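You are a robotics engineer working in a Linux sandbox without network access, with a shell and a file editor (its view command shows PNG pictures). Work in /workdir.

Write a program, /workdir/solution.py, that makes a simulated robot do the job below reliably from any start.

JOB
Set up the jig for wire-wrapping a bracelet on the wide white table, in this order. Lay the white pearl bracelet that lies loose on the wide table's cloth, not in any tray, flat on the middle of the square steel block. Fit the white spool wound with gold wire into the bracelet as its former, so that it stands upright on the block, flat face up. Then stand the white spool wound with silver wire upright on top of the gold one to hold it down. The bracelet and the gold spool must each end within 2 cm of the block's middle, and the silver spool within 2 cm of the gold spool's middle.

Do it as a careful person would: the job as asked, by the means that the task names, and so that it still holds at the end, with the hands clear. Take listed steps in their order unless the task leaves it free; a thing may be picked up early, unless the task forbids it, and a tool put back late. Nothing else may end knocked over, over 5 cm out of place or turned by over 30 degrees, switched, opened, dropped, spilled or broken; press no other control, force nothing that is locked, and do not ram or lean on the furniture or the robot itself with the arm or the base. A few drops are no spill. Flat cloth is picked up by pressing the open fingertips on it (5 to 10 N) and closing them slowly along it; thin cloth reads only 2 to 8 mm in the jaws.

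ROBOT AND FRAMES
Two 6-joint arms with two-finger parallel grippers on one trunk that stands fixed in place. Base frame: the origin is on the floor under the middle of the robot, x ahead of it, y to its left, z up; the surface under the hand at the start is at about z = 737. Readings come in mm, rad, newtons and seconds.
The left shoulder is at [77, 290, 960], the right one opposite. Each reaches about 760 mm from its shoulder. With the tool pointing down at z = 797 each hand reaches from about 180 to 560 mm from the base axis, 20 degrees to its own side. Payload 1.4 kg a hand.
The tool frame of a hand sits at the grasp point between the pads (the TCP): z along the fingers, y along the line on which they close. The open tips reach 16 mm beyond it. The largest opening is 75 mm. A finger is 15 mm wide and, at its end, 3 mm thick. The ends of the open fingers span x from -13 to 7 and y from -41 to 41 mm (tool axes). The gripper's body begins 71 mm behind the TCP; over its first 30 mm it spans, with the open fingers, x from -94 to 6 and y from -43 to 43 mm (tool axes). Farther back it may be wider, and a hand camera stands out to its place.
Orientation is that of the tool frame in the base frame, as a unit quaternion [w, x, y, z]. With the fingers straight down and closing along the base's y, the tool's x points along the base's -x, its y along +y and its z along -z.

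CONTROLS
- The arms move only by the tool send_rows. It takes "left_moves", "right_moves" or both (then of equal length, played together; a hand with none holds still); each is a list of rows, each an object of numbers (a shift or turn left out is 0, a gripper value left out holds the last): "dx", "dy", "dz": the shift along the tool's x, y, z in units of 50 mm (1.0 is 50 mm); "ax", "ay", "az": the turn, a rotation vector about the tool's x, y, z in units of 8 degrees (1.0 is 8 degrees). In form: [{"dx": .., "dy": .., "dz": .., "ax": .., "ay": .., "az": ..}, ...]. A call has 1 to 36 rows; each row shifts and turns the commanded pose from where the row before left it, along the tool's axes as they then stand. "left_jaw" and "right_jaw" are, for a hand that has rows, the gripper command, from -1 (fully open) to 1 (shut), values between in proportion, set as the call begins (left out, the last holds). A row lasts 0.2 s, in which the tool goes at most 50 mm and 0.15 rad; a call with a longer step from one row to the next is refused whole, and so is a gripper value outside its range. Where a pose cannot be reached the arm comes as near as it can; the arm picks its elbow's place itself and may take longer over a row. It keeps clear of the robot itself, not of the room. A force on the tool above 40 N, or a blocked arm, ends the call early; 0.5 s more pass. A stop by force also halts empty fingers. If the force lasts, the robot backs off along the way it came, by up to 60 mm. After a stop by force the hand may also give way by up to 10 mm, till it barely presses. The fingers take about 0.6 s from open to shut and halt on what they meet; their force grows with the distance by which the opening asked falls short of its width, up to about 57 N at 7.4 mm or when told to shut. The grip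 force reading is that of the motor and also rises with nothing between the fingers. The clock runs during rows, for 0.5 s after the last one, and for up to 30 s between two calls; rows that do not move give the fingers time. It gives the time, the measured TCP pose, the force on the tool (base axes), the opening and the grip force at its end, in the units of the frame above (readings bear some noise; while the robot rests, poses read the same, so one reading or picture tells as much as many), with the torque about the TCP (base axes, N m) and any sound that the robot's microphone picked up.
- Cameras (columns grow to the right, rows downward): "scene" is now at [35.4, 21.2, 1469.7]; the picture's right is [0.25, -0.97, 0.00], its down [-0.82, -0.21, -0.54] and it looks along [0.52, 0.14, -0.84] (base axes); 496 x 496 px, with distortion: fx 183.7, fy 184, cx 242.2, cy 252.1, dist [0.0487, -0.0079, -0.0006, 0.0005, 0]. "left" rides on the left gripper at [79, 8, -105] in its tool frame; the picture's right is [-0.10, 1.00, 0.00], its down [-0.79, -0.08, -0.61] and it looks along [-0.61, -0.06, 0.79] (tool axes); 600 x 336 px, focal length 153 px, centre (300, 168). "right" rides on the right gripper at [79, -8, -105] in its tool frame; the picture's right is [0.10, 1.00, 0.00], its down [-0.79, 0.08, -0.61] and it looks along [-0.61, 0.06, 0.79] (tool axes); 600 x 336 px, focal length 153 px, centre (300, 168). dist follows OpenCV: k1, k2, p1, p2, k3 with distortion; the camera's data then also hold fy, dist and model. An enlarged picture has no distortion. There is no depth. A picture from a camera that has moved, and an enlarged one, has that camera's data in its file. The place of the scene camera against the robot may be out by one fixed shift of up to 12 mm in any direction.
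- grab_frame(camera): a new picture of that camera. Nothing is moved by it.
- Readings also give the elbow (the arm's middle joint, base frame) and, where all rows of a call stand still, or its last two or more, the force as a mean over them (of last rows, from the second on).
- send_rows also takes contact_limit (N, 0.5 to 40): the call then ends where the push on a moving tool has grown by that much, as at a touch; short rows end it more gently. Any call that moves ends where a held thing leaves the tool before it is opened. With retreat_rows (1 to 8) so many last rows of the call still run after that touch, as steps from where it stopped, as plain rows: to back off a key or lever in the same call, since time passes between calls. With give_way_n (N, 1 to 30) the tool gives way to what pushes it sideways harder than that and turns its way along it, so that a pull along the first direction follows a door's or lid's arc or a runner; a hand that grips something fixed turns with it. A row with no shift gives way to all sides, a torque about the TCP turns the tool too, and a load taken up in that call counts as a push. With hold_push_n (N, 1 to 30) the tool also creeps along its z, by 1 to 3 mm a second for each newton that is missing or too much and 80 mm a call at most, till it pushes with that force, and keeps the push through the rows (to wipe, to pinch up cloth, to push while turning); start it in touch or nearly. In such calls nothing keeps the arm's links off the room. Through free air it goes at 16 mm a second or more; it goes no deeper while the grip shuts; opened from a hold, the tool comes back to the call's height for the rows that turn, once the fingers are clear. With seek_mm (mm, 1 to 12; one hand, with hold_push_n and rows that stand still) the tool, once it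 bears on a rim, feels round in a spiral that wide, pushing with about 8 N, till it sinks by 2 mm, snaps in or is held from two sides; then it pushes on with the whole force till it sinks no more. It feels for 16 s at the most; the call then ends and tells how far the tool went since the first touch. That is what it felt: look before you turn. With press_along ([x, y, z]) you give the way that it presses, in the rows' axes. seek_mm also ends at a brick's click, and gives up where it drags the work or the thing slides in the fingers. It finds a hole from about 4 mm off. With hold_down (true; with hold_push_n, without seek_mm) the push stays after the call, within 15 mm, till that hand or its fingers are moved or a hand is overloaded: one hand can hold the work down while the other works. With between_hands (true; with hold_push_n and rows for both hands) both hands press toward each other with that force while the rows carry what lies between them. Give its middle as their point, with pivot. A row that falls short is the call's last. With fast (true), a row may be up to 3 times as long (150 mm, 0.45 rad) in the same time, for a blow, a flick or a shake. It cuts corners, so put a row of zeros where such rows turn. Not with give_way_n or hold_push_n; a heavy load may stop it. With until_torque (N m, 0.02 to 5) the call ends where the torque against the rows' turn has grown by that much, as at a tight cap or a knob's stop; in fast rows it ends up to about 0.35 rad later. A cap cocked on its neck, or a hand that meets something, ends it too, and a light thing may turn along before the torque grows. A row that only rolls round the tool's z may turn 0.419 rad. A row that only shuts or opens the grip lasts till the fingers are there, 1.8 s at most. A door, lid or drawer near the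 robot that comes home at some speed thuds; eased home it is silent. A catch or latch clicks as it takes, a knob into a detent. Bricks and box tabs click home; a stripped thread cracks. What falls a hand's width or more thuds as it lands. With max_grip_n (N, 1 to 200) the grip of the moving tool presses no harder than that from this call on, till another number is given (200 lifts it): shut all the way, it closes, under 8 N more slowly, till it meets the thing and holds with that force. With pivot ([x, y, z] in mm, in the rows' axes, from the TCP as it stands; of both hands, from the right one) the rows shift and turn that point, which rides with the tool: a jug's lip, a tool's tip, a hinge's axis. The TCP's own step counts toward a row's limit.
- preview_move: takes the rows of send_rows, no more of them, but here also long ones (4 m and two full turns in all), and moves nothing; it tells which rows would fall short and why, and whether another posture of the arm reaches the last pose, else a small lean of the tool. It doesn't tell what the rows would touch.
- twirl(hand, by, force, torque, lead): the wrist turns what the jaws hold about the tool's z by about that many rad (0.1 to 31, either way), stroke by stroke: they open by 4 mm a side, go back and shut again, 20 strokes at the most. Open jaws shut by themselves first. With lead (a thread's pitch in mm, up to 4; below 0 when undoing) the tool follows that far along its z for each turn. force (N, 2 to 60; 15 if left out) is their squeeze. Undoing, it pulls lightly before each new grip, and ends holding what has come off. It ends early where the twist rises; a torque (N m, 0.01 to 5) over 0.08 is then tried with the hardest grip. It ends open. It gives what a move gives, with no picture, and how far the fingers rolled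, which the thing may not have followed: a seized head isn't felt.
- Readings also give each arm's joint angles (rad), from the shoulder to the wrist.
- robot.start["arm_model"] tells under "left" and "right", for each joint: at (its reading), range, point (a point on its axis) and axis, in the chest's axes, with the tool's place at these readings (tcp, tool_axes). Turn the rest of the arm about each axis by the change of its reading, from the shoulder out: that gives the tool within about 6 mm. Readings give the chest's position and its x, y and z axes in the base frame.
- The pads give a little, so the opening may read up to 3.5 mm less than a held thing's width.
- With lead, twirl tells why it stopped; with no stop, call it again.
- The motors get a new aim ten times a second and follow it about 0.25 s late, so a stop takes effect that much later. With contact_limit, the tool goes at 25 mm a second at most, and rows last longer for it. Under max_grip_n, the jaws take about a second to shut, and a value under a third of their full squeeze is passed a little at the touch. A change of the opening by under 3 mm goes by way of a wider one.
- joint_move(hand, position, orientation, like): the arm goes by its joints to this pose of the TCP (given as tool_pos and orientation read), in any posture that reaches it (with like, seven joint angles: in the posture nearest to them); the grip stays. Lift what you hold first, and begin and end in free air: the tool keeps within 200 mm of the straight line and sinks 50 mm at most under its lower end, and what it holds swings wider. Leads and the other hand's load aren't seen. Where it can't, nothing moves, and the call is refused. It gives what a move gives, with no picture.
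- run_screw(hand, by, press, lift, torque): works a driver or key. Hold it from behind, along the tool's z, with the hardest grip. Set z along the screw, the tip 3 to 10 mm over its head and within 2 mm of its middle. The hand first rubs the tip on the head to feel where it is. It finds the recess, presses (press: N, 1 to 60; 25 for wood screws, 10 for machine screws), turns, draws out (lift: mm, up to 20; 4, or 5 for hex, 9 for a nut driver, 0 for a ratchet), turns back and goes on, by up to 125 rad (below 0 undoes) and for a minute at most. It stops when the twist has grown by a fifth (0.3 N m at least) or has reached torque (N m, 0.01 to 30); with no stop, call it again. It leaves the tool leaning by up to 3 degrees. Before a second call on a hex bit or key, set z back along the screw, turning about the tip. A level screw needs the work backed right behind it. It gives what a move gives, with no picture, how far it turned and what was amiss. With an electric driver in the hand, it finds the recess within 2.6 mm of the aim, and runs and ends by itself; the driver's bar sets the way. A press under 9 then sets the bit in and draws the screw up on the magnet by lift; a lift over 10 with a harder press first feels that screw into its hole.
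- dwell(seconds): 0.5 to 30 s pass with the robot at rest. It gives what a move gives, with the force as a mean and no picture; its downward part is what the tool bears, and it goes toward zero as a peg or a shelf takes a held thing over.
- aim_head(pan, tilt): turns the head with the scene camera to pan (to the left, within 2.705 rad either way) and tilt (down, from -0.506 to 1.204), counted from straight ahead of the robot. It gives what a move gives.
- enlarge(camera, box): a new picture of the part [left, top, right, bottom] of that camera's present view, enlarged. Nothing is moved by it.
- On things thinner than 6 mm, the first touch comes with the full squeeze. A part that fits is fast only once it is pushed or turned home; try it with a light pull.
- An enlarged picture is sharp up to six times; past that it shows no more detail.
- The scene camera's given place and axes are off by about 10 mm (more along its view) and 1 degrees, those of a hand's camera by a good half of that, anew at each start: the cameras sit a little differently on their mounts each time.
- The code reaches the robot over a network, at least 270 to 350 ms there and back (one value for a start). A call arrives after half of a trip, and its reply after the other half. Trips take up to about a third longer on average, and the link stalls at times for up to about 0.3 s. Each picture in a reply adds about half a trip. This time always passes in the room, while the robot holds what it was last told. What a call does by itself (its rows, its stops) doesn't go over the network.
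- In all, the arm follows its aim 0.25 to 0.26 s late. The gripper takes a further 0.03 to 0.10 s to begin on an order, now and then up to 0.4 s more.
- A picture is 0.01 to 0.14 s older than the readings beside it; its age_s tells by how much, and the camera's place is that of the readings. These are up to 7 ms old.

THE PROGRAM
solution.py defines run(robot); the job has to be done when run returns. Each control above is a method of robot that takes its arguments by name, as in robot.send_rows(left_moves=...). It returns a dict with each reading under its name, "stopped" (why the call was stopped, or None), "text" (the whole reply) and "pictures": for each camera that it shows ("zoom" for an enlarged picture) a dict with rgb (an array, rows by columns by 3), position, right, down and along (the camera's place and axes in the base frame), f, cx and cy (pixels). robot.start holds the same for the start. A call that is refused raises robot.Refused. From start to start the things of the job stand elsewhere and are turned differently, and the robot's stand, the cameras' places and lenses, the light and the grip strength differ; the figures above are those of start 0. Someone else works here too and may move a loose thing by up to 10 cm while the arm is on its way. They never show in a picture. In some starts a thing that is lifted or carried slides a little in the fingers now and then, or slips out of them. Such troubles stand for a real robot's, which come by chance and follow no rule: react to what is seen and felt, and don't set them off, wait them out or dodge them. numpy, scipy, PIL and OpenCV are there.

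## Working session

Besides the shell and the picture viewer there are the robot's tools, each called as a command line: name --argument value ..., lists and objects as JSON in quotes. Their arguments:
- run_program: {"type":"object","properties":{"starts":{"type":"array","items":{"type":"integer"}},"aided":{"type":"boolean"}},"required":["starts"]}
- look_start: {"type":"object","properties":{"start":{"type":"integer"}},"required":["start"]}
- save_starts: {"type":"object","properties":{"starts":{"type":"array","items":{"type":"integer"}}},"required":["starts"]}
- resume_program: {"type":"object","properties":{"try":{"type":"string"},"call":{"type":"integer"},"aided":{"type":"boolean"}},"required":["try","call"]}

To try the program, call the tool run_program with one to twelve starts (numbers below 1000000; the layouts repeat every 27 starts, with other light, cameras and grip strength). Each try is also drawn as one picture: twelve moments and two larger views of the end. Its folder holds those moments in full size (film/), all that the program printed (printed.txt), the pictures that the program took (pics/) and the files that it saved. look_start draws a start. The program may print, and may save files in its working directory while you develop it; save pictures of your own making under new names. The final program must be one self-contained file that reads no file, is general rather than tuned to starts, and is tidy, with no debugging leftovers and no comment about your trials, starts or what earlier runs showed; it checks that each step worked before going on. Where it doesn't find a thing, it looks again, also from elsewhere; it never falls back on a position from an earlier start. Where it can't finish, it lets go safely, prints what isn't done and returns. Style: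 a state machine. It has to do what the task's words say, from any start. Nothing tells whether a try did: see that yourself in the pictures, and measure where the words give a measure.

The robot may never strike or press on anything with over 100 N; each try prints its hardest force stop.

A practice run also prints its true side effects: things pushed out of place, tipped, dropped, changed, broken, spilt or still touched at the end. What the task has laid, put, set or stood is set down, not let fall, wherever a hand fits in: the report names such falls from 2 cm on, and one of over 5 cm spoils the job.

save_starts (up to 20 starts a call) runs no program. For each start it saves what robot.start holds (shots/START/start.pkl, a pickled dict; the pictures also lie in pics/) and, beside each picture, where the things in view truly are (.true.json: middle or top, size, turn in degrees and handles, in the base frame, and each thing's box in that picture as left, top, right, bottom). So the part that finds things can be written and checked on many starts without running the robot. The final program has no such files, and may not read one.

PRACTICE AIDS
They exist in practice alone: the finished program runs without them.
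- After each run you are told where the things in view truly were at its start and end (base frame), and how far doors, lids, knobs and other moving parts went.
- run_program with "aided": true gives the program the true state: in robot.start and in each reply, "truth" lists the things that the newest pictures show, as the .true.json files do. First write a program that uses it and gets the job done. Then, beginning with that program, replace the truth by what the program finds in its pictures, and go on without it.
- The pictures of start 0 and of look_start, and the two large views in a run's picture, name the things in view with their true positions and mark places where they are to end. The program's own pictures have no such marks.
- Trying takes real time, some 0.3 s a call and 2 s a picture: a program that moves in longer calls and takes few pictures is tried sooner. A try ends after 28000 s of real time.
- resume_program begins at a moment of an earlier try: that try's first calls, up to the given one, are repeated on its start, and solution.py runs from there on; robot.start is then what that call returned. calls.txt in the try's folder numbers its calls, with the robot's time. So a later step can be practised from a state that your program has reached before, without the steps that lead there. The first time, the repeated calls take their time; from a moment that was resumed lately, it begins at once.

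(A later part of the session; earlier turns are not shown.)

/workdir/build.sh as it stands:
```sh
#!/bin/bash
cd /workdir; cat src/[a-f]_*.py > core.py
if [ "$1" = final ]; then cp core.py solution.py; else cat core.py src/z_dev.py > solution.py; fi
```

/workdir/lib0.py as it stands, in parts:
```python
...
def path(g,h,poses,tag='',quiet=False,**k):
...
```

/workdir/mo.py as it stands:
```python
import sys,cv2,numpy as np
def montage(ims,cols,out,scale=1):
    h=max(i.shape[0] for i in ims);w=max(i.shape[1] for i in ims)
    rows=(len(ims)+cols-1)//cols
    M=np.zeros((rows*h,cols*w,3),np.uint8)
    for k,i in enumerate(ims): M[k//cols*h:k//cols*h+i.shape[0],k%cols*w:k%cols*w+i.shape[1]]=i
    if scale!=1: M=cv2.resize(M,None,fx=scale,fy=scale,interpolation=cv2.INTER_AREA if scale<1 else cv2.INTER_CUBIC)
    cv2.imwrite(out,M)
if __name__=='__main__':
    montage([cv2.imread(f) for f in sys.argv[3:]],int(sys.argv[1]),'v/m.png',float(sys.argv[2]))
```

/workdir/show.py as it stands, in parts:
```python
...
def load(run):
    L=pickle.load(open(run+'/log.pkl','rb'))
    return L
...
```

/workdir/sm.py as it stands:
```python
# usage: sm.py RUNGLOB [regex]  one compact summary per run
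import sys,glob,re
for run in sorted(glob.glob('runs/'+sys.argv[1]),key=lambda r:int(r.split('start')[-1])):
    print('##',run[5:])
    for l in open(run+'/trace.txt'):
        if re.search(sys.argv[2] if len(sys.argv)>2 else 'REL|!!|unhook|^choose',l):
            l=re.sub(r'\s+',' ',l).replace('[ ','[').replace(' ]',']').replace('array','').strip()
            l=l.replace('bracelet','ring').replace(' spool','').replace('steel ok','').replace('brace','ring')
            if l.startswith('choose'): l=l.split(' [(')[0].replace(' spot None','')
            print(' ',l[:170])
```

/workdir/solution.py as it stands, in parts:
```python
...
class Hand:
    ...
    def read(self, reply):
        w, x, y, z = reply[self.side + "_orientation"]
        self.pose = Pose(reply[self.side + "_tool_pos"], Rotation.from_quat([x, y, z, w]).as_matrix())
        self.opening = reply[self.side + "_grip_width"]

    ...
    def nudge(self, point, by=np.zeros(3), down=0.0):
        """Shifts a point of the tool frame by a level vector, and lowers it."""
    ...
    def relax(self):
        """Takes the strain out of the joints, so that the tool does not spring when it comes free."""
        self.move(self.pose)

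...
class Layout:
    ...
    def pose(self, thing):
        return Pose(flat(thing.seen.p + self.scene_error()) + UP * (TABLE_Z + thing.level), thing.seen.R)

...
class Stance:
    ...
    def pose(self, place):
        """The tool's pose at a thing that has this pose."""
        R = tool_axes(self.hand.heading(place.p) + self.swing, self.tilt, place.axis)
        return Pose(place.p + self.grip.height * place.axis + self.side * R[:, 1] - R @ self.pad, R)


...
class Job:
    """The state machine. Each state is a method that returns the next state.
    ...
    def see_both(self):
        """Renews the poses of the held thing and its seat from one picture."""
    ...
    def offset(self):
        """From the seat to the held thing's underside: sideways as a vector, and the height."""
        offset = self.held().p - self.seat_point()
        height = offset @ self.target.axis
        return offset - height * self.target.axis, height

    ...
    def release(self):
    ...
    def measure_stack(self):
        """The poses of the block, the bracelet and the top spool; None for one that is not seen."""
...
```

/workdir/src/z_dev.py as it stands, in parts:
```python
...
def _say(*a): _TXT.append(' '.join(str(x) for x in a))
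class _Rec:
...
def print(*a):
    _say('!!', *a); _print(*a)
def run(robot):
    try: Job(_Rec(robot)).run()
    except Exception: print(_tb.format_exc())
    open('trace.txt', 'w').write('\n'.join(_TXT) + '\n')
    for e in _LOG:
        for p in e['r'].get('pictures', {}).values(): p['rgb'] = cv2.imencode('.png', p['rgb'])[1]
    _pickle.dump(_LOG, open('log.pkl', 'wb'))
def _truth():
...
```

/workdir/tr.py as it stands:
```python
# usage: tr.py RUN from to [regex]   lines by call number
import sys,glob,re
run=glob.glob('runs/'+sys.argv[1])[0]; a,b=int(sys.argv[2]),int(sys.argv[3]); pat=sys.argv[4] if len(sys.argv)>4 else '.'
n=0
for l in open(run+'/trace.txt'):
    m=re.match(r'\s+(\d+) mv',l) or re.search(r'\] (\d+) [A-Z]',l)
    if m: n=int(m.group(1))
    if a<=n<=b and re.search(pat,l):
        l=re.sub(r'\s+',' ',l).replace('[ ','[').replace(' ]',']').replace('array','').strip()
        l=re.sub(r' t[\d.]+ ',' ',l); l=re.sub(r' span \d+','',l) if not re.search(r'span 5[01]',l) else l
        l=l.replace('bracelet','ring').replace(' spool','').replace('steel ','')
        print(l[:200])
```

```bash
cd /workdir; python3 sm.py '015_*5' 'G out|unhook|== insert|REL|!!|^choose|== release'
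```

```text
## 015_start5
  choose ring left tilt -4 swing -75 -33.0
  == release ring
  REL ring [8.8 -1.3 3.6] 0.6  60 Br0.46 Bl0.72
  choose gold left tilt 30 swing 0 0.0
  G out -2.0 lat -2.9 h 13.3 lean 6.4 0.0 lag -4 -3 -11 ring 537.2
  G out 7.3 lat -0.0 h 17.3 lean 8.8 -0.0 lag -2 -2 -7 ring 537.2
  G out 5.2 lat 0.3 h 15.9 lean 8.2 0.2 lag -2 -2 -7 ring 537.0
  G out 4.9 lat 1.4 h 12.3 lean 7.9 0.2 lag 0 1 2 ring 536.7
  == insert gold
  G out 5.0 lat 1.5 h 11.5 lean 8.2 0.2 lag 0 1 1 ring 536.6
  G out 2.0 lat 0.5 h 8.8 lean 7.0 0.4 lag 4 2 3 ring 535.9
  G out 0.5 lat -0.2 h 7.2 lean 6.0 0.2 lag 2 1 2 ring 532.5
  G out 1.2 lat -0.1 h 7.1 lean 5.8 0.3 lag 0 1 1 ring 532.5
  == unhook gold
  G out 0.1 lat -0.0 h 20.3 lean 3.6 0.1 lag -4 1 -11 ring 528.4
  G out 5.3 lat 0.4 h 20.5 lean 8.5 -0.3 lag -3 0 -10 ring 528.4
  G out 6.1 lat 0.5 h 21.0 lean 8.8 -0.2 lag -0 1 2 ring 527.9
  G out 5.9 lat -1.3 h 10.8 lean 8.6 0.2 lag -1 -1 1 ring 527.7
  == insert gold
  G out 4.8 lat -1.1 h 10.0 lean 8.1 -0.0 lag -1 0 -1 ring 527.2
  G out 0.7 lat -0.1 h 7.0 lean 6.8 -0.0 lag 1 -1 1 ring 525.4
  G out 1.1 lat -0.0 h 7.0 lean 6.7 0.1 lag 1 -1 1 ring 525.7
  == unhook gold
  G out 2.1 lat -0.3 h 21.5 lean 4.6 -0.1 lag -5 -0 -13 ring 519.4
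  G out 7.4 lat -0.2 h 25.0 lean 8.5 -0.0 lag -2 0 -8 ring 519.4
  G out 6.6 lat -0.4 h 21.5 lean 8.4 -0.0 lag 0 -1 1 ring 519.3
  G out 7.1 lat -0.5 h 12.9 lean 8.6 -0.1 lag -0 -1 2 ring 518.7
  == insert gold
  G out 6.1 lat -0.5 h 12.3 lean 8.3 0.0 lag 1 -1 3 ring 518.5
  G out 0.1 lat -0.1 h 9.0 lean 6.8 -0.0 lag 4 -1 4 ring 517.9
  G out 0.0 lat -0.1 h 9.0 lean 6.5 -0.0 lag 5 -1 5 ring 517.3
  G out 1.0 lat -0.1 h 7.1 lean 6.4 0.2 lag 1 -0 1 ring 516.1
  == release gold
  REL gold [-0.1 -2.9 4.5] 11.4 ring [-11. 6. 0.5] 1.0  180 Sp0.59 Br0.63 Bl0.64
  REL gold [0.3 -2.7 4.8] 11.9 ring [-10.9 5.9 0.4] 1.1  182 Sp0.55 Br0.66 Bl0.66
  !! inspect: the gold is not as it should be
  choose gold left tilt 12 swing 0 0.0
  G out 13.0 lat 1.5 h 31.2 lean 8.4 -0.4 lag 1 1 2 ring 508.5
  G out 3.7 lat 1.0 h 12.4 lean 7.5 -0.3 lag -0 1 -6 ring 508.0
  G out 5.1 lat -0.4 h 12.0 lean 8.0 -0.2 lag -1 1 -7 ring 508.2
  G out 5.2 lat -1.2 h 10.4 lean 8.2 -0.3 lag -1 1 -1 ring 508.1
  == insert gold
  G out 5.3 lat -1.4 h 10.4 lean 8.3 -0.1 lag -0 -1 -1 ring 508.2
  G out 1.0 lat -0.0 h 9.8 lean 6.5 -0.1 lag -0 -1 -0 ring 504.1
  G out 1.7 lat 0.0 h 6.7 lean 6.1 -0.1 lag 0 -2 1 ring 501.8
  == unhook gold
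  G out -0.2 lat 0.1 h 19.9 lean 4.3 -0.1 lag -1 -1 -6 ring 501.9
  G out 4.2 lat -0.3 h 16.2 lean 8.2 0.1 lag -2 0 -9 ring 502.0
  G out 4.2 lat -0.3 h 16.2 lean 8.3 0.1 lag -2 0 -9 ring 501.9
  G out 6.7 lat -0.2 h 11.5 lean 8.7 -0.1 lag 1 -2 2 ring 501.4
  == insert gold
  G out 4.9 lat 0.0 h 9.6 lean 8.6 -0.0 lag 2 -1 1 ring 501.5
  G out 1.4 lat -0.9 h 4.5 lean 6.9 -1.0 lag 0 1 -0 ring 495.6
  G out 0.9 lat -0.2 h 4.5 lean 6.2 -2.8 lag 0 1 1 ring 495.1
  == unhook gold
  G out -1.5 lat -0.2 h 23.9 lean 4.4 -0.3 lag -3 -1 -10 ring 494.0
  G out 5.9 lat -1.7 h 22.1 lean 8.6 0.4 lag -1 -2 -9 ring 494.5
  G out 5.1 lat 0.6 h 18.0 lean 8.2 0.5 lag 2 -0 3 ring 494.1
  G out 6.5 lat 0.1 h 9.6 lean 8.4 0.6 lag 1 0 3 ring 493.8
  == insert gold
  G out 4.8 lat 0.3 h 7.9 lean 8.3 0.5 lag 1 0 1 ring 493.9
  == unhook gold
  G out 5.1 lat 0.3 h 17.3 lean 7.4 0.6 lag 1 1 -3 ring 494.4
  G out 2.2 lat 1.9 h 10.4 lean 7.8 0.2 lag -2 1 -9 ring 494.0
  G out 4.8 lat -0.4 h 11.0 lean 8.3 -0.1 lag -3 3 -9 ring 494.3
  G out 4.8 lat -0.5 h 11.1 lean 8.3 -0.1 lag -3 3 -9 ring 494.3
  == insert gold
  G out 6.1 lat -0.6 h 11.1 lean 8.5 -0.2 lag 1 2 1 ring 493.8
  G out 1.1 lat 0.0 h 9.4 lean 7.1 -0.2 lag 2 1 0 ring 490.8
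  G out 1.5 lat -0.1 h 6.8 lean 6.7 -0.1 lag 0 0 1 ring 487.9
  == release gold
  REL gold [0.5 -2.3 4.9] 15.6 ring [19.4 38.1 1.7] 0.5  308 Sp0.52 Br0.61 Bl0.72
  REL gold [0.3 -2.3 4.8] 15.4 ring [-38.4 19.7 2.4] 0.6  310 Sp0.54 Br0.59 Bl0.70
  !! inspect: the ring is not as it should be
  choose gold left tilt 12 swing 0 0.0 spot [411.1 -45. 745.]
  !! put_aside: the left arm stopped: stopped in row 8 (left hand): the held thing left the tool; the commanded pose is now the measured one
  choose gold left tilt 12 swing 0 0.0 spot [411.1 -45. 745.]
  == release gold
  choose ring left tilt -4 swing -75 -33.0
  == release ring
  REL ring [5.7 -0.5 3.3] 0.9  439 Br0.46 Bl0.72
  choose gold left tilt 12 swing 0 0.0
  G out 3.6 lat -1.2 h 21.9 lean 11.8 -0.0 lag 2 -3 4 ring 534.0
  G out 5.7 lat -1.4 h 25.0 lean 9.0 -0.1 lag 2 -3 7 ring 533.9
  G out 5.0 lat -1.3 h 16.9 lean 8.0 -0.2 lag 2 -5 6 ring 534.0
  G out 3.3 lat 0.5 h 6.6 lean 7.4 -0.3 lag 2 -4 3 ring 533.4
  == insert gold
  G out 4.2 lat 0.4 h 8.9 lean 7.5 -0.2 lag 1 -4 5 ring 533.4
  G out 1.2 lat 0.0 h 7.6 lean 6.4 -0.4 lag 2 -3 4 ring 530.3
  G out 1.3 lat -0.0 h 6.7 lean 6.1 -0.4 lag 0 -2 1 ring 528.4
  == unhook gold
  G out 2.1 lat -1.5 h 18.7 lean 5.7 -0.3 lag -0 -2 -2 ring 527.8
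  G out 2.3 lat -1.3 h 15.0 lean 7.5 -0.3 lag -2 -3 -5 ring 528.0
  G out 5.1 lat -1.6 h 15.9 lean 8.4 -0.2 lag -2 -3 -5 ring 527.8
  G out 5.0 lat -1.3 h 10.5 lean 8.2 -0.2 lag 2 -6 8 ring 527.5
  == insert gold
  G out 5.9 lat -0.9 h 10.3 lean 8.2 -0.2 lag 3 -6 8 ring 527.5
  G out 1.2 lat 0.2 h 7.7 lean 6.5 -0.5 lag 2 -6 6 ring 523.1
  G out 1.3 lat -0.0 h 7.2 lean 6.0 -0.1 lag -0 -3 1 ring 520.8
  == unhook gold
  G out 2.3 lat -0.9 h 20.3 lean 5.3 0.0 lag -2 -3 -5 ring 518.2
  G out 6.2 lat -0.7 h 22.1 lean 8.6 0.1 lag -0 -3 -3 ring 518.4
  G out 4.4 lat -0.7 h 17.6 lean 8.3 0.1 lag -0 -4 2 ring 518.3
  G out 5.3 lat -0.2 h 8.5 lean 8.1 -0.2 lag 1 -4 7 ring 517.4
  == insert gold
  G out 5.3 lat -0.2 h 8.5 lean 8.2 -0.2 lag 1 -4 7 ring 517.4
  G out 1.3 lat 0.1 h 6.3 lean 7.3 -0.3 lag 4 -4 5 ring 516.4
  G out 1.1 lat -0.0 h 6.4 lean 6.4 -0.4 lag 2 -4 5 ring 511.9
  G out 1.3 lat 0.1 h 4.1 lean 6.3 -0.5 lag 0 -2 1 ring 510.2
  == release gold
  REL gold [-0.2 -1.3 3.] 8.6 ring [-13.4 8.2 -1.2] 1.8  556 Sp0.58 Br0.59 Bl0.61
  REL gold [0.1 -1.8 2.7] 9.0 ring [-14. 11. 0.8] 0.6  558 Sp0.60 Br0.58 Bl0.66
  !! inspect: the ring is not as it should be
  choose gold left tilt 12 swing 0 0.0 spot [411.1 -45. 745.]
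  == release gold
  choose ring left tilt -4 swing -75 -33.0
  == release ring
  REL ring [4.4 2.1 3.5] 0.5  655 Br0.45 Bl0.73
  choose gold left tilt 12 swing 0 0.0
  !! grasp: the fingers missed the gold
  REL ring [5. -0.4 -1.] 1.1  683 Br0.63 Bl0.74
  choose gold left tilt 12 swing 0 0.0
  !! carry: the left arm stopped: stopped in row 1 (left hand): the held thing left the tool; the commanded pose is now the measured one
  REL ring [-0.1 -4.9 -0.7] 1.0  721 Br0.65 Bl0.76
  choose gold left tilt 12 swing 0 0.0
  !! carry: the left arm stopped: stopped in row 6 (left hand): the held thing left the tool; the commanded pose is now the measured one
  !! recover: the left arm stopped: stopped in row 1 (left hand): the held thing left the tool; the commanded pose is now the measured one
  REL ring [5.7 0.5 -0.8] 1.1  758 Br0.35 Bl0.69
  choose gold left tilt 14 swing 0 0.0
  G out 1.7 lat 2.1 h 13.2 lean 6.7 -0.6 lag -4 0 -10 ring 527.2
  G out 5.0 lat 1.0 h 11.0 lean 8.1 -0.4 lag -3 1 -11 ring 527.5
  G out 5.2 lat -0.1 h 12.4 lean 8.4 -0.3 lag -3 1 -10 ring 527.6
  G out 5.9 lat -1.4 h 10.6 lean 8.5 -0.1 lag -0 -0 1 ring 527.1
  == insert gold
  G out 4.6 lat -1.3 h 9.6 lean 8.4 -0.0 lag -0 1 0 ring 527.2
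  G out 0.7 lat -0.3 h 8.0 lean 6.6 -0.1 lag -0 -1 -1 ring 523.2
  G out 0.3 lat -0.2 h 1.0 lean 1.9 0.7 lag 0 -1 -0 ring 518.1
  == release gold
  REL gold [0.1 -0.9 -1.7] 0.3 ring [-9.6 8. 2.1] 0.7  813 Sp0.58 Br0.59 Bl0.61
  choose silver left tilt 12 swing 0 0.0
  == release silver
  REL silve [-1.2 3.2 -1.] 0.6 ring [-7.7 8.1 1.3] 0.8  865 Sp0.68 Br0.58 Bl0.61
  !! The jig is set up.
```

```bash
cd /workdir; python3 sm.py '015_*[036]' 'G out|unhook|== insert|REL|!!|^choose|== release'
```

```text
## 015_start0
  choose ring right tilt -4 swing -90 -33.0
  !! descend: the right arm stopped: out of reach
  choose ring right tilt -4 swing -90 -33.0
  == release ring
  REL ring [-5. -6. -0.] 0.1  65 Br0.59 Bl0.85
  choose gold left tilt 26 swing 0 0.0
  !! descend: the gold is no longer where it was seen
  choose gold left tilt 12 swing 0 0.0
  !! carry: the left arm stopped: stopped in row 8 (left hand): the held thing left the tool; the commanded pose is now the measured one
  REL ring [-5.7 -6.4 -0.6] 0.8  114 Br0.58 Bl0.74
  choose gold left tilt 12 swing 0 0.0
  G out -0.6 lat -2.3 h 24.0 lean 8.6 0.1 lag -1 -1 1 ring 517.9
  G out 5.7 lat -1.0 h 22.3 lean 8.7 -0.3 lag -0 -2 1 ring 518.1
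  G out 5.1 lat 0.7 h 17.0 lean 8.0 -0.4 lag -0 -1 1 ring 518.4
  G out 5.4 lat 1.1 h 7.9 lean 8.0 -0.7 lag 1 -0 0 ring 518.5
  == insert gold
  G out 5.5 lat 1.2 h 7.9 lean 8.1 -0.7 lag 1 0 1 ring 518.5
  == unhook gold
  G out 1.0 lat 1.0 h 18.7 lean 6.3 -0.7 lag -4 -0 -11 ring 518.6
  G out 6.3 lat -0.8 h 23.1 lean 8.7 0.1 lag -2 -1 -7 ring 518.2
  G out 5.0 lat -0.8 h 19.0 lean 8.7 0.1 lag 0 -1 3 ring 518.0
  G out 4.2 lat 0.6 h 11.4 lean 8.3 0.1 lag 1 -1 4 ring 518.5
  == insert gold
  G out 6.1 lat 0.5 h 8.2 lean 8.6 0.0 lag -0 -0 2 ring 518.7
  G out 0.9 lat 0.3 h 7.0 lean 7.5 -0.1 lag 2 -1 2 ring 518.0
  G out 0.6 lat -0.0 h 4.5 lean 6.4 0.1 lag -0 0 -0 ring 513.3
  G out 1.2 lat 0.1 h 3.2 lean 5.7 -0.1 lag 0 -1 1 ring 511.7
  == release gold
  REL gold [0.8 0.8 -1.6] 1.0 ring [0.5 -1.7 -0.8] 1.3  201 Sp0.57 Br0.53 Bl0.74
  choose silver right tilt 12 swing 0 0.0
  !! lift: the right arm stopped: stopped in row 6 (right hand): the held thing left the tool; the commanded pose is now the measured one
  REL gold [-0.2 -1.3 -1.6] 0.7 ring [2.1 -0.6 0.5] 1.9  235 Sp0.62 Br0.67 Bl0.58
  choose silver right tilt 12 swing 0 0.0
  == release silver
  REL silve [0.9 3.7 -0.5] 0.8 ring [-1.4 0.6 5.9] 4.1  288 Sp0.63 Br0.66 Bl0.59
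  REL silve [0.8 3.7 -0.5] 0.6 ring [1.7 1.1 2.1] 1.9  290 Sp0.66 Br0.67 Bl0.63
  !! The jig is set up.
## 015_start3
  choose ring left tilt 30 swing -25 -33.0
  == release ring
  REL ring [0.4 -4.7 2.] 0.4  62 Br0.52 Bl0.70
  choose gold left tilt 24 swing 0 0.0
  !! descend: the gold is no longer where it was seen
  choose gold left tilt 24 swing 0 0.0
  G out -2.4 lat -4.8 h 13.5 lean 6.5 0.5 lag -3 1 -9 ring 613.9
  G out 3.4 lat -2.5 h 13.8 lean 8.0 0.1 lag -4 -1 -8 ring 614.4
  G out 5.5 lat 0.3 h 16.4 lean 8.5 0.0 lag -2 -1 -6 ring 615.5
  G out 5.8 lat 0.9 h 9.6 lean 8.5 0.0 lag -1 -1 -2 ring 614.5
  == insert gold
  G out 5.5 lat 1.4 h 9.7 lean 9.0 -0.2 lag -2 1 -2 ring 614.5
  G out 0.3 lat -0.3 h 5.1 lean 7.0 -0.0 lag -1 2 -4 ring 611.6
  G out 0.3 lat -0.3 h 0.8 lean 1.6 -0.2 lag 0 1 1 ring 607.7
  == release gold
  REL gold [-0.4 1.7 -2.5] 0.3 ring [2.4 2.7 2.8] 0.6  145 Sp0.53 Br0.52 Bl0.62
  choose silver left tilt 32 swing 0 0.0
  == release silver
  REL silve [-0.9 3.9 -2.2] 1.4 ring [2.6 2.7 3.2] 0.8  199 Sp0.52 Br0.53 Bl0.59
  !! The jig is set up.
## 015_start6
  choose ring right tilt -6 swing -106 -33.0
  !! descend: the right arm stopped: out of reach
  choose ring right tilt -6 swing 106 33.0
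  == release ring
  REL ring [-2. -0.1 -0.8] 1.4  66 Br0.48 Bl0.74
  choose gold left tilt 28 swing 0 0.0
  G out -1.5 lat 4.4 h 24.7 lean 7.1 -0.4 lag -2 -2 0 ring 613.9
  G out 6.7 lat 4.1 h 26.0 lean 8.8 -0.0 lag -0 1 4 ring 613.8
  G out 5.1 lat 1.0 h 15.7 lean 8.2 -0.3 lag -1 1 1 ring 614.1
  G out 6.1 lat 0.5 h 11.3 lean 8.1 -0.4 lag -2 1 1 ring 614.4
  == insert gold
  G out 6.6 lat 0.1 h 10.2 lean 8.4 -0.2 lag -1 1 1 ring 614.4
  == unhook gold
  G out -0.1 lat -0.3 h 18.5 lean 5.7 -0.2 lag -7 -0 -19 ring 612.3
  G out 7.0 lat -0.8 h 27.1 lean 9.1 0.2 lag -4 -0 -12 ring 612.4
  G out 6.1 lat -0.4 h 21.0 lean 8.7 -0.1 lag -0 0 4 ring 612.3
  G out 6.1 lat -0.6 h 10.3 lean 8.5 -0.2 lag -2 -1 0 ring 612.3
  == insert gold
  G out 5.7 lat -0.0 h 10.3 lean 8.3 -0.1 lag -1 -3 1 ring 612.5
  G out 0.5 lat -0.4 h 5.4 lean 6.1 0.2 lag -0 -3 0 ring 608.5
  G out 1.1 lat -0.3 h 2.6 lean 5.6 0.3 lag 1 -1 1 ring 607.1
  == release gold
  REL gold [-0.5 2. -1.8] 0.7 ring [-3.4 4.9 -0.9] 1.2  156 Sp0.61 Br0.47 Bl0.58
  choose silver right tilt 28 swing 0 0.0
  == release silver
  REL silve [1.2 -1.4 -1.3] 1.2 ring [-3.3 9. 3.7] 1.2  215 Sp0.54 Br0.63 Bl0.59
  !! The jig is set up.
```

```bash
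cd /workdir; python3 tr.py '015_start5' 108 182 'mv|G out|==' | cut -c1-150
```

```text
108 mv l p [526.3 55.7 803.3] d [-1. -0.1 -0.4] lag [1.2 -2.4 4.4] F [-4.6, 1.9, 1.4] w 54.0 16.2
109 mv l p [526. 55.3 803.5] d [-0.3 -0.4 0.2] lag [1.9 -3.4 7.2] F [3.2, -0.5, 1.0] w 54.0 16.1
110 mv l p [526.8 56.6 803.2] d [0.8 1.3 -0.3] lag [3.8 -2.7 9.6] F [-1.4, -0.5, 2.2] w 54.0 16.4
111 mv l p [527.5 56.1 803.1] d [0.7 -0.5 -0.1] lag [5.6 -3.7 12.1] F [2.7, -1.9, 1.2] w 54.0 15.8
112 mv l p [527. 55.6 803.4] d [-0.5 -0.5 0.3] lag [-0.5 -0.5 0.3] F [-8.7, 3.8, 0.0] w 54.0 15.7
G out 1.2 lat -0.1 h 7.1 lean 5.8 0.3 lag 0 1 1 ring 532.5
== unhook gold
114 mv l p [525.7 55.6 804.] d [-1.7 0.3 0.3] lag [-1.7 0.3 0.3] F [-0.1, 0.1, -0.1] w 54.0 16.3
115 mv l p [523.3 56.3 805.3] d [-2.4 0.7 1.3] lag [-4.1 1. -11.4] F [-1.6, 0.3, -3.0] w 54.0 15.9
116 mv l p [522.2 56.4 816.6] d [-1.1 0.1 11.3] lag [-5.2 1.1 -11.5] F [-4.9, 2.9, -2.1] w 54.0 16.8
== align gold
G out 0.1 lat -0.0 h 20.3 lean 3.6 0.1 lag -4 1 -11 ring 528.4
118 mv l p [526.2 56.5 818.2] d [3.1 0.1 0.9] lag [-2.8 2. -9.8] F [7.2, -5.9, -2.5] w 54.0 16.4
G out 5.3 lat 0.4 h 20.5 lean 8.5 -0.3 lag -3 0 -10 ring 528.4
120 mv l p [524.6 55.9 816.9] d [-1.6 0. -0.8] lag [-1.4 -0.5 0.9] F [-4.3, 2.3, 0.8] w 54.0 15.8
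121 mv l p [525.6 56.8 817.] d [1. 0.9 0.1] lag [-1.5 -0.2 1.6] F [0.6, -1.0, -0.4] w 54.0 16.4
G out 6.1 lat 0.5 h 21.0 lean 8.8 -0.2 lag -0 1 2 ring 527.9
123 mv l p [524.3 57. 811.1] d [-2.2 0.5 -6.] lag [-2.1 -0.7 0.7] F [-2.7, 0.6, 2.3] w 54.0 15.8
124 mv l p [526.5 56. 812.] d [2.2 -1. 0.9] lag [-1.2 -1.9 2.1] F [-2.0, 1.2, -0.5] w 54.0 16.3
125 mv l p [526.2 57.6 810.6] d [-0.3 1.6 -1.4] lag [-0.7 -1.5 2.4] F [-2.7, 1.5, 1.0] w 54.0 16.2
126 mv l p [526. 57.5 810.3] d [-0.2 -0.1 -0.3] lag [-0.4 -1.2 3.1] F [-2.0, 0.8, 0.4] w 54.0 16.0
127 mv l p [525.9 58.1 808.9] d [-0.1 0.6 -1.4] lag [-0.3 -0.2 2.7] F [-2.3, 1.2, 1.7] w 54.0 15.6
128 mv l p [525.5 58.4 807.8] d [-0.4 0.3 -1.1] lag [-0.8 1.1 1.2] F [-5.6, 2.3, 1.9] w 54.0 16.2
129 mv l p [525. 56.1 808.5] d [-0.5 -2.3 0.7] lag [-1.8 0.2 1.2] F [-0.2, 1.8, -1.6] w 54.0 16.2
130 mv l p [527. 57. 808.6] d [2. 0.9 0.1] lag [-0.8 0.2 1.] F [-3.8, 1.7, 0.4] w 54.0 16.7
131 mv l p [524.8 56.4 807.6] d [-2.2 -0.6 -1.] lag [-2. -0.5 0.6] F [-3.8, 2.0, 1.5] w 54.0 16.4
G out 5.9 lat -1.3 h 10.8 lean 8.6 0.2 lag -1 -1 1 ring 527.7
133 mv l p [523.7 56.5 806.4] d [-3. -1.5 -1.5] lag [-1.8 0.2 -0.] F [-0.4, 0.3, 1.3] w 54.0 15.9
134 mv l p [526.2 58.3 807.5] d [2.5 1.8 1.1] lag [-0.8 1.1 0.5] F [1.8, -0.6, 0.2] w 54.0 16.3
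135 mv l p [524.4 56.6 806.3] d [-1.8 -1.7 -1.2] lag [-1.7 0.2 -0.4] F [-5.5, 3.2, 1.2] w 54.0 16.5
136 mv l p [525.6 58.5 806.9] d [1.2 1.9 0.6] lag [-1.3 1.3 -0.1] F [0.4, -1.2, -0.7] w 54.0 16.7
137 mv l p [525. 56.1 807.1] d [-0.6 -2.4 0.2] lag [-1.6 -0.1 0.] F [-2.1, 2.0, -2.1] w 54.0 16.0
138 mv l p [525.4 57.5 806.8] d [0.4 1.4 -0.3] lag [-1.4 -0. -0.] F [-6.6, 3.0, 0.7] w 54.0 15.6
== insert gold
G out 4.8 lat -1.1 h 10.0 lean 8.1 -0.0 lag -1 0 -1 ring 527.2
140 mv l p [520.4 59.2 803.5] d [-5.4 1.2 -2.8] lag [0.3 -0.7 1.] F [-3.6, 1.9, 1.0] w 54.0 16.0
G out 0.7 lat -0.1 h 7.0 lean 6.8 -0.0 lag 1 -1 1 ring 525.4
142 mv l p [520.7 60.7 803.4] d [-0.7 0.2 0.1] lag [1.7 0.3 3.7] F [-0.8, 0.1, 2.3] w 54.0 16.5
143 mv l p [519.9 59.1 803.] d [-0.8 -1.6 -0.4] lag [2. -1.9 6.] F [-1.2, 1.2, 3.4] w 54.0 16.0
144 mv l p [520.8 60.9 803.1] d [0.9 1.8 0.1] lag [4. -0.7 8.7] F [-1.6, 0.0, 2.0] w 54.0 16.1
145 mv l p [520.7 60.8 802.7] d [-0.1 -0.1 -0.4] lag [5. -1.3 10.9] F [-6.0, 2.3, 3.2] w 54.0 16.0
146 mv l p [520.4 59.8 802.6] d [-0.3 -1. -0.1] lag [5.8 -2.9 13.5] F [-3.7, 2.1, 3.3] w 54.0 16.3
147 mv l p [521.4 60.8 803.5] d [1. 1. 0.9] lag [1. 1. 0.9] F [0.9, -1.2, 0.1] w 54.0 16.2
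G out 1.1 lat -0.0 h 7.0 lean 6.7 0.1 lag 1 -1 1 ring 525.7
== unhook gold
149 mv l p [521.3 61.1 803.4] d [-0.5 0.9 -0.3] lag [-0.5 0.9 -0.3] F [-7.2, 1.8, 0.4] w 54.0 16.1
150 mv l p [515.5 63.2 804.8] d [-5.8 2.1 1.4] lag [-6.3 3. -13.5] F [0.2, 0.0, -2.1] w 54.0 16.7
151 mv l p [517.3 62.6 818.1] d [1.8 -0.6 13.3] lag [-4.5 2.4 -12.7] F [-0.3, -0.4, -3.0] w 54.0 16.4
== align gold
G out 2.1 lat -0.3 h 21.5 lean 4.6 -0.1 lag -5 -0 -13 ring 519.4
153 mv l p [519.7 59.8 822.4] d [2.1 -2.7 4.2] lag [-2.3 0.1 -8.2] F [7.2, -3.0, -3.4] w 54.0 16.2
G out 7.4 lat -0.2 h 25.0 lean 8.5 -0.0 lag -2 0 -8 ring 519.4
155 mv l p [518.2 62.3 818.8] d [-2.1 2. -3.3] lag [0.6 0.8 0.2] F [-4.8, 1.3, 0.0] w 54.0 16.8
156 mv l p [517.6 61.4 818.4] d [-0.6 -0.9 -0.4] lag [0.4 0.8 1.3] F [-2.7, 1.0, 0.7] w 54.0 16.2
157 mv l p [517.6 61.4 818.4] d [0. 0. 0.] lag [-0. 1. 1.9] F [-2.2, 0.8, 1.8] w 54.0 15.8
158 mv l p [516.9 61.3 816.2] d [-0.7 -0.1 -2.2] lag [-1.1 1.2 0.4] F [-1.9, 1.5, -0.4] w 54.0 16.4
159 mv l p [518.8 60.7 817.5] d [1.9 -0.6 1.3] lag [-0.6 0.8 0.8] F [-1.3, 0.7, -0.1] w 54.0 16.5
G out 6.6 lat -0.4 h 21.5 lean 8.4 -0.0 lag 0 -1 1 ring 519.3
161 mv l p [518.9 60. 815.1] d [-0.8 -0.3 -2.5] lag [1. 0. 4.1] F [-0.2, 0.5, 0.5] w 54.0 16.3
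162 mv l p [517.3 61.1 809.8] d [-1.6 1.1 -5.3] lag [0.1 0.6 2.4] F [-1.3, -0.2, 1.0] w 54.0 16.1
163 mv l p [516.8 60.8 808.9] d [-0.5 -0.3 -0.9] lag [-1.1 0.9 1.8] F [-3.0, 2.2, 0.6] w 54.0 16.5
164 mv l p [518.9 60.2 809.5] d [2.1 -0.6 0.6] lag [-0.3 0.6 2.5] F [-0.4, 0.6, -0.2] w 54.0 16.6
G out 7.1 lat -0.5 h 12.9 lean 8.6 -0.1 lag -0 -1 2 ring 518.7
166 mv l p [518.2 60.5 808.7] d [-1.3 0.4 -0.6] lag [0.9 0.3 2.9] F [-2.0, 0.5, 1.8] w 54.0 16.5
== insert gold
G out 6.1 lat -0.5 h 12.3 lean 8.3 0.0 lag 1 -1 3 ring 518.5
168 mv l p [512.8 62.5 805.5] d [-5.8 2.3 -3.1] lag [3. -1.1 4.7] F [0.2, -0.7, -0.7] w 54.0 16.0
G out 0.1 lat -0.1 h 9.0 lean 6.8 -0.0 lag 4 -1 4 ring 517.9
170 mv l p [512.6 63.3 805.] d [-1.1 0.4 0.2] lag [4.3 -1.1 5.2] F [-2.4, 1.3, 0.5] w 54.0 16.2
G out 0.0 lat -0.1 h 9.0 lean 6.5 -0.0 lag 5 -1 5 ring 517.3
172 mv l p [512.6 63.5 804.8] d [-0.5 0.5 -0.1] lag [5.4 -1.5 7.7] F [-0.9, 0.1, 1.6] w 54.0 16.7
173 mv l p [512.4 63.1 804.3] d [-0.2 -0.4 -0.5] lag [6.4 -2.4 9.8] F [-2.1, 1.4, 1.8] w 54.0 17.1
174 mv l p [511.7 63.4 802.5] d [-0.7 0.3 -1.8] lag [6.8 -2.7 10.6] F [-1.9, 1.1, 3.1] w 54.0 17.1
175 mv l p [512.1 63.8 802.3] d [0.4 0.4 -0.2] lag [8.3 -2.9 13.] F [-4.4, 2.0, 2.9] w 54.0 16.0
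176 mv l p [512.6 63.8 803.7] d [0.5 0. 1.4] lag [0.5 0. 1.4] F [-1.4, 0.1, 0.2] w 54.0 16.3
G out 1.0 lat -0.1 h 7.1 lean 6.4 0.2 lag 1 -0 1 ring 516.1
== release gold
178 mv l p [512.5 63.4 803.5] d [-0.4 -0. 0.3] lag [0.4 -0.4 1.2] F [-3.0, 1.3, -0.6] w 75.0 0.0
179 mv l p [510.5 65.1 849.5] d [-2. 1.7 46.] lag [-1.6 1.3 -9.] F [-0.1, 0.8, -2.4] w 75.0 0.1
== inspect gold
181 mv l p [495.3 73.8 876.8] d [-16. 8.9 27.1] lag [5.4 -1.5 -1.7] F [2.9, -2.1, -1.6] w 75.0 0.1
== survey gold
```

```bash
cd /workdir; ls runs/015_start5; head -5 runs/015_start5/calls.txt; sed -n '108,116p' runs/015_start5/calls.txt | cut -c1-160; cat dbg.py | head -40; python3 - <<'E'
import pickle
L=pickle.load(open('runs/015_start5/log.pkl','rb'))
print(L[110]['n'],L[110]['call'],L[110]['r'].keys())
print(L[110]['r']['text'])
S=pickle.load(open('shots/5/start.pkl','rb')); print(S.keys())
E
```

```text
calls.txt
film
film.png
log.pkl
pics
printed.txt
solution.py
trace.txt
1 2.1 s send_rows
2 3.7 s send_rows
3 5.3 s aim_head
4 5.7 s grab_frame
5 6.3 s enlarge
108 149.3 s send_rows
109 150.8 s send_rows
110 152.7 s send_rows
111 154.0 s send_rows
112 155.3 s send_rows
113 155.7 s enlarge
114 157.3 s send_rows
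115 158.9 s send_rows
116 161.6 s send_rows
import pickle,cv2,numpy as np,time
from core import *
from mo import montage
from lib0 import quatR
np.set_printoptions(precision=1,suppress=True,linewidth=170)
def draw(pic,view,items,zoom=1,crop=None,size=None):
    im=pic['rgb'][...,::-1].copy()
    im[view.blind>0,0]=np.minimum(255,im[view.blind>0,0].astype(int)+50)
    o=np.zeros(2)
    if crop is not None:
        c=view.project(crop[0]);h=int(crop[1]*view.scale(crop[0]));o=np.round(c-h)
        im=cv2.warpAffine(im,np.array([[1,0,-o[0]],[0,1,-o[1]]],float),(2*h,2*h));zoom=size/(2*h)
    im=cv2.resize(im,None,fx=zoom,fy=zoom,interpolation=cv2.INTER_CUBIC)
    for shape,pose in items:
        ol=shape.outline(pose.inward(view.camera.p),False)
        for (u,v),ch in zip((view.project(pose.outward(ol.points))-o+.5)*zoom-.5,ol.channel):
            cv2.circle(im,(int(u*8),int(v*8)),8,(255,0,0) if ch else (0,0,255),-1,cv2.LINE_AA,3)
    return im
def label(im,t):
    cv2.putText(im,t,(3,14),0,.45,(0,0,0),3);cv2.putText(im,t,(3,14),0,.45,(0,255,255),1);return im
def tool(st,h): return Pose(st[h+'_tool_pos'],quatR(st[h+'_orientation']))
111 send_rows dict_keys(['stopped', 'text', 't', 'left_tool_pos', 'left_orientation', 'left_force', 'left_torque', 'left_grip_width', 'left_gripper_force', 'left_joint angles', 'left_elbow', 'right_tool_pos', 'right_orientation', 'right_force', 'right_torque', 'right_grip_width', 'right_gripper_force', 'right_joint angles', 'right_elbow', "left joints allow a turn about the tool's z of", 'chest position', 'chest axes', 'head pan, tilt', 'pictures'])
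t: 154.0
left_tool_pos: [527.5, 56.1, 803.1]
left_orientation: [0.333, 0.218, 0.913, -0.093]
left_force: [2.7, -1.9, 1.2]
left_torque: [0.07, 0.08, 0.05]
left_grip_width: 54.0
left_gripper_force: 15.8
left_joint angles: [0.473, 0.733, 0.0, 1.676, 0.03, 1.548, 0.012]
left_elbow: [235.8, 213.1, 1160.0]
right_tool_pos: [329.3, -401.2, 1000.2]
right_orientation: [0.001, 0.0, 1.0, -0.002]
right_force: [-1.1, 0.6, 0.1]
right_torque: [-0.02, -0.03, 0.0]
right_grip_width: 74.9
right_gripper_force: 0.1
right_joint angles: [-0.311, 0.22, 0.0, 1.499, 1.419, 1.573, -0.312]
right_elbow: [133.3, -323.0, 1216.0]
left joints allow a turn about the tool's z of: [2.094, -2.094]
chest position: [-0.2, -0.1, 960.2]
chest axes: [[1.0, 0.0, 0.0], [0.0, 1.0, 0.0], [0.0, 0.0, 1.0]]
head pan, tilt: [0.0, 1.0]
dict_keys(['stopped', 'text', 't', 'left_tool_pos', 'left_orientation', 'left_force', 'left_torque', 'left_grip_width', 'left_gripper_force', 'left_joint angles', 'left_elbow', 'right_tool_pos', 'right_orientation', 'right_force', 'right_torque', 'right_grip_width', 'right_gripper_force', 'right_joint angles', 'right_elbow', 'chest position', 'chest axes', 'head pan, tilt', 'pictures', 'arm_model'])
```

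```bash
cd /workdir; cat > res.py <<'E'
# usage: res.py probe.py RUN:n[,n...] ...   embeds the Job's state after these calls and the probe
import sys,glob,pickle,base64,zlib,os,types,subprocess,cv2,copy
class Live(BaseException): pass
def states(run,ns):
    d=glob.glob('runs/'+run)[0]; todo=[n for n in ns if not os.path.exists(f'{d}/state{n}.pkl')]
    if todo:
        L=pickle.load(open(d+'/log.pkl','rb')); m=types.ModuleType('sol'); sys.modules['sol']=m
        exec(open(d+'/solution.py').read(),m.__dict__); m._print=lambda *a:None
        sp=d+'/start.pkl'
        if os.path.exists(sp): S=pickle.load(open(sp,'rb'))
        else: S=pickle.load(open('shots/%s/start.pkl'%d.split('start')[-1],'rb'))
        class R:
            Refused=type('Refused',(Exception,),{}); start=S; n=0
            def __getattr__(s,name):
                def call(**k):
                    if s.n in todo:
                        j=copy.copy(job); hs=[h.robot for h in j.hands]; j.robot=j.failures=None
                        pp=[h.plain_picture for h in j.hands]
                        for h in j.hands: h.robot=None; h.plain_picture=dict(h.plain_picture,rgb=h.plain_picture['rgb']*0)
                        pickle.dump((L[s.n-1]['r']['t'] if 't' in L[s.n-1]['r'] else None,pickle.dumps(j)),open(f'{d}/state{s.n}.pkl','wb'))
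                        for h,r,p in zip(j.hands,hs,pp): h.robot=r; h.plain_picture=p
                        if s.n==max(todo): raise Live
                    e=L[s.n]; s.n+=1; assert e['call']==name,(e['n'],e['call'],name)
                    r=dict(e['r']); r['pictures']={c:dict(p,rgb=cv2.imdecode(p['rgb'],1)) for c,p in r.get('pictures',{}).items()}
                    return r
                return call
        job=m.Job(m._Rec(R()))
        try: job.run()
        except Live: pass
    return [pickle.load(open(f'{d}/state{n}.pkl','rb')) for n in ns]
allst=[]
for a in sys.argv[2:]:
    run,ns=a.split(':'); allst+=states(run,[int(n) for n in ns.split(',')])
subprocess.run('./build.sh')
with open('solution.py','a') as f:
    f.write('\n_STATES=%r\n'%base64.b64encode(zlib.compress(pickle.dumps(allst))))
    f.write('''
import base64,zlib,io
class _U(_pickle.Unpickler):
    def find_class(s,m,n): return globals()[n] if m=='sol' else super().find_class(m,n)
def run(robot):
    st=_pickle.loads(zlib.decompress(base64.b64decode(_STATES)))
    t,b=min(st,key=lambda s:abs(s[0]-robot.start['t'])); job=_U(io.BytesIO(b)).load()
    job.robot=_Rec(robot); job.failures=(Setback,robot.Refused)
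    for h in job.hands:
        h.robot=job.robot; p=h.pose.p; h.read(robot.start); _say('resumed',t,robot.start['t'],h.side,h.pose.p-p)
    try: probe(job)
    except Exception: print(_tb.format_exc())
    _dump()
''')
    f.write(open(sys.argv[1]).read())
print([s[0] for s in allst])
E
python3 - <<'E'
s=open('src/z_dev.py').read()
s=s.replace("""def run(robot):
    try: Job(_Rec(robot)).run()
    except Exception: print(_tb.format_exc())
    open('trace.txt'""","""def run(robot):
    _pickle.dump(robot.start, open('start.pkl', 'wb'))
    try: Job(_Rec(robot)).run()
    except Exception: print(_tb.format_exc())
    _dump()
def _dump():
    open('trace.txt'""")
open('src/z_dev.py','w').write(s)
E
cat > pr_press.py <<'E'
def probe(s):
    hand = s.hand
    s.see_both()
    for i in range(8):
        hand.nudge(s.in_hand.p, down=6.0)
        s.see_both()
        if s.offset()[1] < 1: break
    hand.relax(); s.see_both()
    s.release(); s.measure_stack()
E
time python3 res.py pr_press.py '015_start5:112,147,176'
```

```text
[155.3, 207.4, 242.3]
real	0m7.018s
user	0m6.925s
sys	0m0.212s
```

resume_program --try "015_start5" --call 112 --aided true

```text
start 5: the program ran to its end; ended at 183 s after 22 calls; force stops 0; side effects: none; picture: runs/016_start5/film.png
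truly, at the start (base frame, mm): pearl bracelet middle [391.0, 2.0, 749.0], turned 66.0 degrees; steel bench block middle [525.0, 60.0, 755.0], turned -4.0 degrees; wire spool middle [623.0, 51.0, 758.0], turned 77.0 degrees; wire spool middle [406.0, 133.0, 758.0], turned 91.0 degrees; resin bottle cap middle [507.0, -585.0, 806.0], turned -17.0 degrees; silicone mat middle [500.0, -310.0, 746.0], turned -1.0 degrees; gingham napkin middle [500.0, -310.0, 745.0], its own corners [[374.0, -457.0, 745.0], [619.0, -463.0, 745.0], [626.0, -163.0, 745.0], [381.0, -157.0, 745.0]], 100% lying open; small resin bottle middle [507.0, -585.0, 770.0], turned -17.0 degrees; necklace cord middle [461.0, -656.0, 746.0]; ultraviolet torch middle [564.0, -637.0, 790.0], turned 48.0 degrees; silicone mat middle [510.0, 411.0, 746.0], turned 7.0 degrees; lemon napkin middle [510.0, 411.0, 745.0], its own corners [[384.0, 264.0, 745.0], [629.0, 258.0, 745.0], [636.0, 558.0, 745.0], [391.0, 564.0, 745.0]], 100% lying open
truly, at the end (base frame, mm): pearl bracelet middle [541.0, 54.0, 769.0], turned 75.0 degrees; steel bench block middle [525.0, 60.0, 755.0], turned -4.0 degrees; wire spool middle [541.0, 53.0, 784.0], turned 73.0 degrees; wire spool middle [406.0, 133.0, 758.0], turned 91.0 degrees; stirring stick middle [697.0, 213.0, 746.0], turned 25.0 degrees; stirring stick middle [712.0, 220.0, 746.0], turned 25.0 degrees; silicone mat middle [500.0, -310.0, 746.0], turned -1.0 degrees; gingham napkin middle [500.0, -310.0, 745.0], its own corners [[374.0, -457.0, 745.0], [619.0, -463.0, 745.0], [626.0, -163.0, 745.0], [381.0, -157.0, 745.0]], 100% lying open; resin bottle cap middle [507.0, -585.0, 806.0], turned -17.0 degrees; bangle middle [861.0, 51.0, 762.0], turned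 37.0 degrees; bangle middle [861.0, 51.0, 754.0], turned 56.0 degrees; small resin bottle middle [507.0, -585.0, 770.0], turned -17.0 degrees; silicone mat middle [510.0, 411.0, 746.0], turned 7.0 degrees; lemon napkin middle [510.0, 411.0, 745.0], its own corners [[384.0, 264.0, 745.0], [629.0, 258.0, 745.0], [636.0, 558.0, 745.0], [391.0, 564.0, 745.0]], 100% lying open; ribbed vase middle [889.0, 189.0, 807.0], turned 0.0 degrees; necklace cord middle [461.0, -656.0, 746.0]
truly, parts that move: ultraviolet torch button slides from 0 (shut) to 2 (open) mm: -0 at the start, -0 to -0 on the way, -0 at the end
```

```bash
cd /workdir; python3 tr.py '016*' 0 100 'mv|G out|==|res|REL|!!' | cut -c1-150; cat runs/016*/printed.txt | head; python3 - <<'E'
import pickle
L=pickle.load(open('runs/016_start5/log.pkl','rb'))
T=L[0]['r']['truth']; T=T['things'] if isinstance(T,dict) else T
for t in T:
    if t['name'] in('pearl bracelet','wire spool'): print(t)
E
```

```text
resumed 155.3 155.3 left [0. 0. 0.]
resumed 155.3 155.3 right [2.3 0.4 0.3]
G out 1.2 lat -0.0 h 7.1 lean 5.8 0.3 lag 0 1 1 ring 532.4 | T -0.0 -0.5 7 tilt 6 0 r 530,58
2 mv l p [526.8 53.9 803.6] d [-0.5 -1.5 -0.1] lag [1. -3.1 6.6] F [-3.0, 1.9, -0.5] w 53.9 15.8
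G out 1.9 lat 0.3 h 7.1 lean 5.9 -0.1 lag 3 0 6 ring 532.2 | T 2.2 -0.4 7 tilt 7 0 r 529,58
4 mv l p [527.8 54.6 802.7] d [-0.2 -0.8 -0.3] lag [3.7 -3.2 11.4] F [-6.5, 2.4, 3.7] w 53.9 16.0
G out 2.1 lat 0.4 h 7.0 lean 5.9 -0.1 lag 5 0 12 ring 532.6 | T 1.3 0.0 7 tilt 7 0 r 530,58
6 mv l p [529.8 54.4 802.] d [1.3 -0.7 -1.] lag [7.4 -4.3 16.4] F [-8.4, 4.1, 5.8] w 53.9 16.5
G out 3.1 lat 0.6 h 6.7 lean 6.5 0.1 lag 9 0 17 ring 534.6 | T 1.5 -0.0 7 tilt 7 0 r 532,57
8 mv l p [531.5 52.9 801.7] d [1. -1.3 -0.8] lag [10.9 -6.7 21.8] F [-5.2, 1.8, 5.9] w 53.9 15.8
G out 3.5 lat 0.8 h 6.6 lean 7.0 0.2 lag 13 0 22 ring 536.3 | T 2.0 0.8 7 tilt 8 0 r 534,57
10 mv l p [532.9 53. 801.5] d [0.8 -0.3 -0.2] lag [14.2 -7.6 27.3] F [-9.0, 2.6, 6.2] w 53.9 16.5
G out 4.3 lat 0.9 h 6.4 lean 7.3 0.3 lag 17 1 27 ring 537.8 | T 3.0 0.4 7 tilt 8 0 r 535,56
12 mv l p [535. 51.5 801.1] d [1.4 -0.6 -0.4] lag [18.2 -10.1 32.6] F [-4.1, 2.0, 9.4] w 53.9 16.6
G out 4.7 lat 1.0 h 6.3 lean 8.1 0.4 lag 21 1 32 ring 539.7 | T 3.2 0.3 7 tilt 9 0 r 537,55
14 mv l p [537.5 50.7 800.8] d [2.1 -0.4 0.1] lag [22.7 -11.9 38.] F [-8.9, 2.4, 9.4] w 53.9 16.4
G out 5.3 lat 1.0 h 6.2 lean 8.8 0.3 lag 27 0 38 ring 542.7 | T 3.3 0.3 7 tilt 9 0 r 540,54
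16 mv l p [537.2 48.6 800.7] d [-1.1 -1.5 0.2] lag [24.5 -15.1 43.6] F [-5.0, 1.9, 7.8] w 53.9 16.2
G out 4.6 lat 1.0 h 6.3 lean 8.7 0.3 lag 30 0 43 ring 543.3 | T 3.8 1.3 7 tilt 9 0 r 541,54
18 mv l p [539.7 49.5 803.2] d [0.8 -0.4 2.9] lag [0.8 -0.4 2.9] F [-3.6, 2.0, -0.1] w 53.9 16.3
G out 5.3 lat 1.1 h 6.6 lean 9.1 0.4 lag 2 -0 3 ring 545.0 | T 4.7 0.8 7 tilt 9 0 r 541,54
== release gold
20 mv l p [539.6 49.5 803.2] d [-0.9 0. -0.2] lag [0.7 -0.4 2.9] F [-4.2, 2.0, 0.9] w 75.1 0.1
21 mv l p [537.6 51. 849.3] d [-2. 1.5 46.1] lag [-1.3 1.1 -8.9] F [0.8, -0.7, -1.4] w 75.1 0.0
REL gold [-0.9 -4.5 5.1] 12.4 brace [15.9 -7.3 -0.2] 1.7 ok 22 Sp0.62 Br0.56 Bl0.68
{'name': 'pearl bracelet', 'centre': [530.0, 58.0, 769.0], 'size': [74.0, 74.0, 8.0], 'yaw': 73.0, 'tilt': 0, 'foot_top_z': [765.0, 773.0]}
{'name': 'wire spool', 'centre': [529.0, 59.0, 785.0], 'size': [56.0, 56.0, 26.0], 'yaw': 74.0, 'tilt': 6, 'foot_top_z': [769.0, 802.0]}
{'name': 'wire spool', 'centre': [406.0, 133.0, 758.0], 'size': [56.0, 56.0, 26.0], 'yaw': 91.0, 'tilt': 0, 'foot_top_z': [745.0, 771.0]}
```

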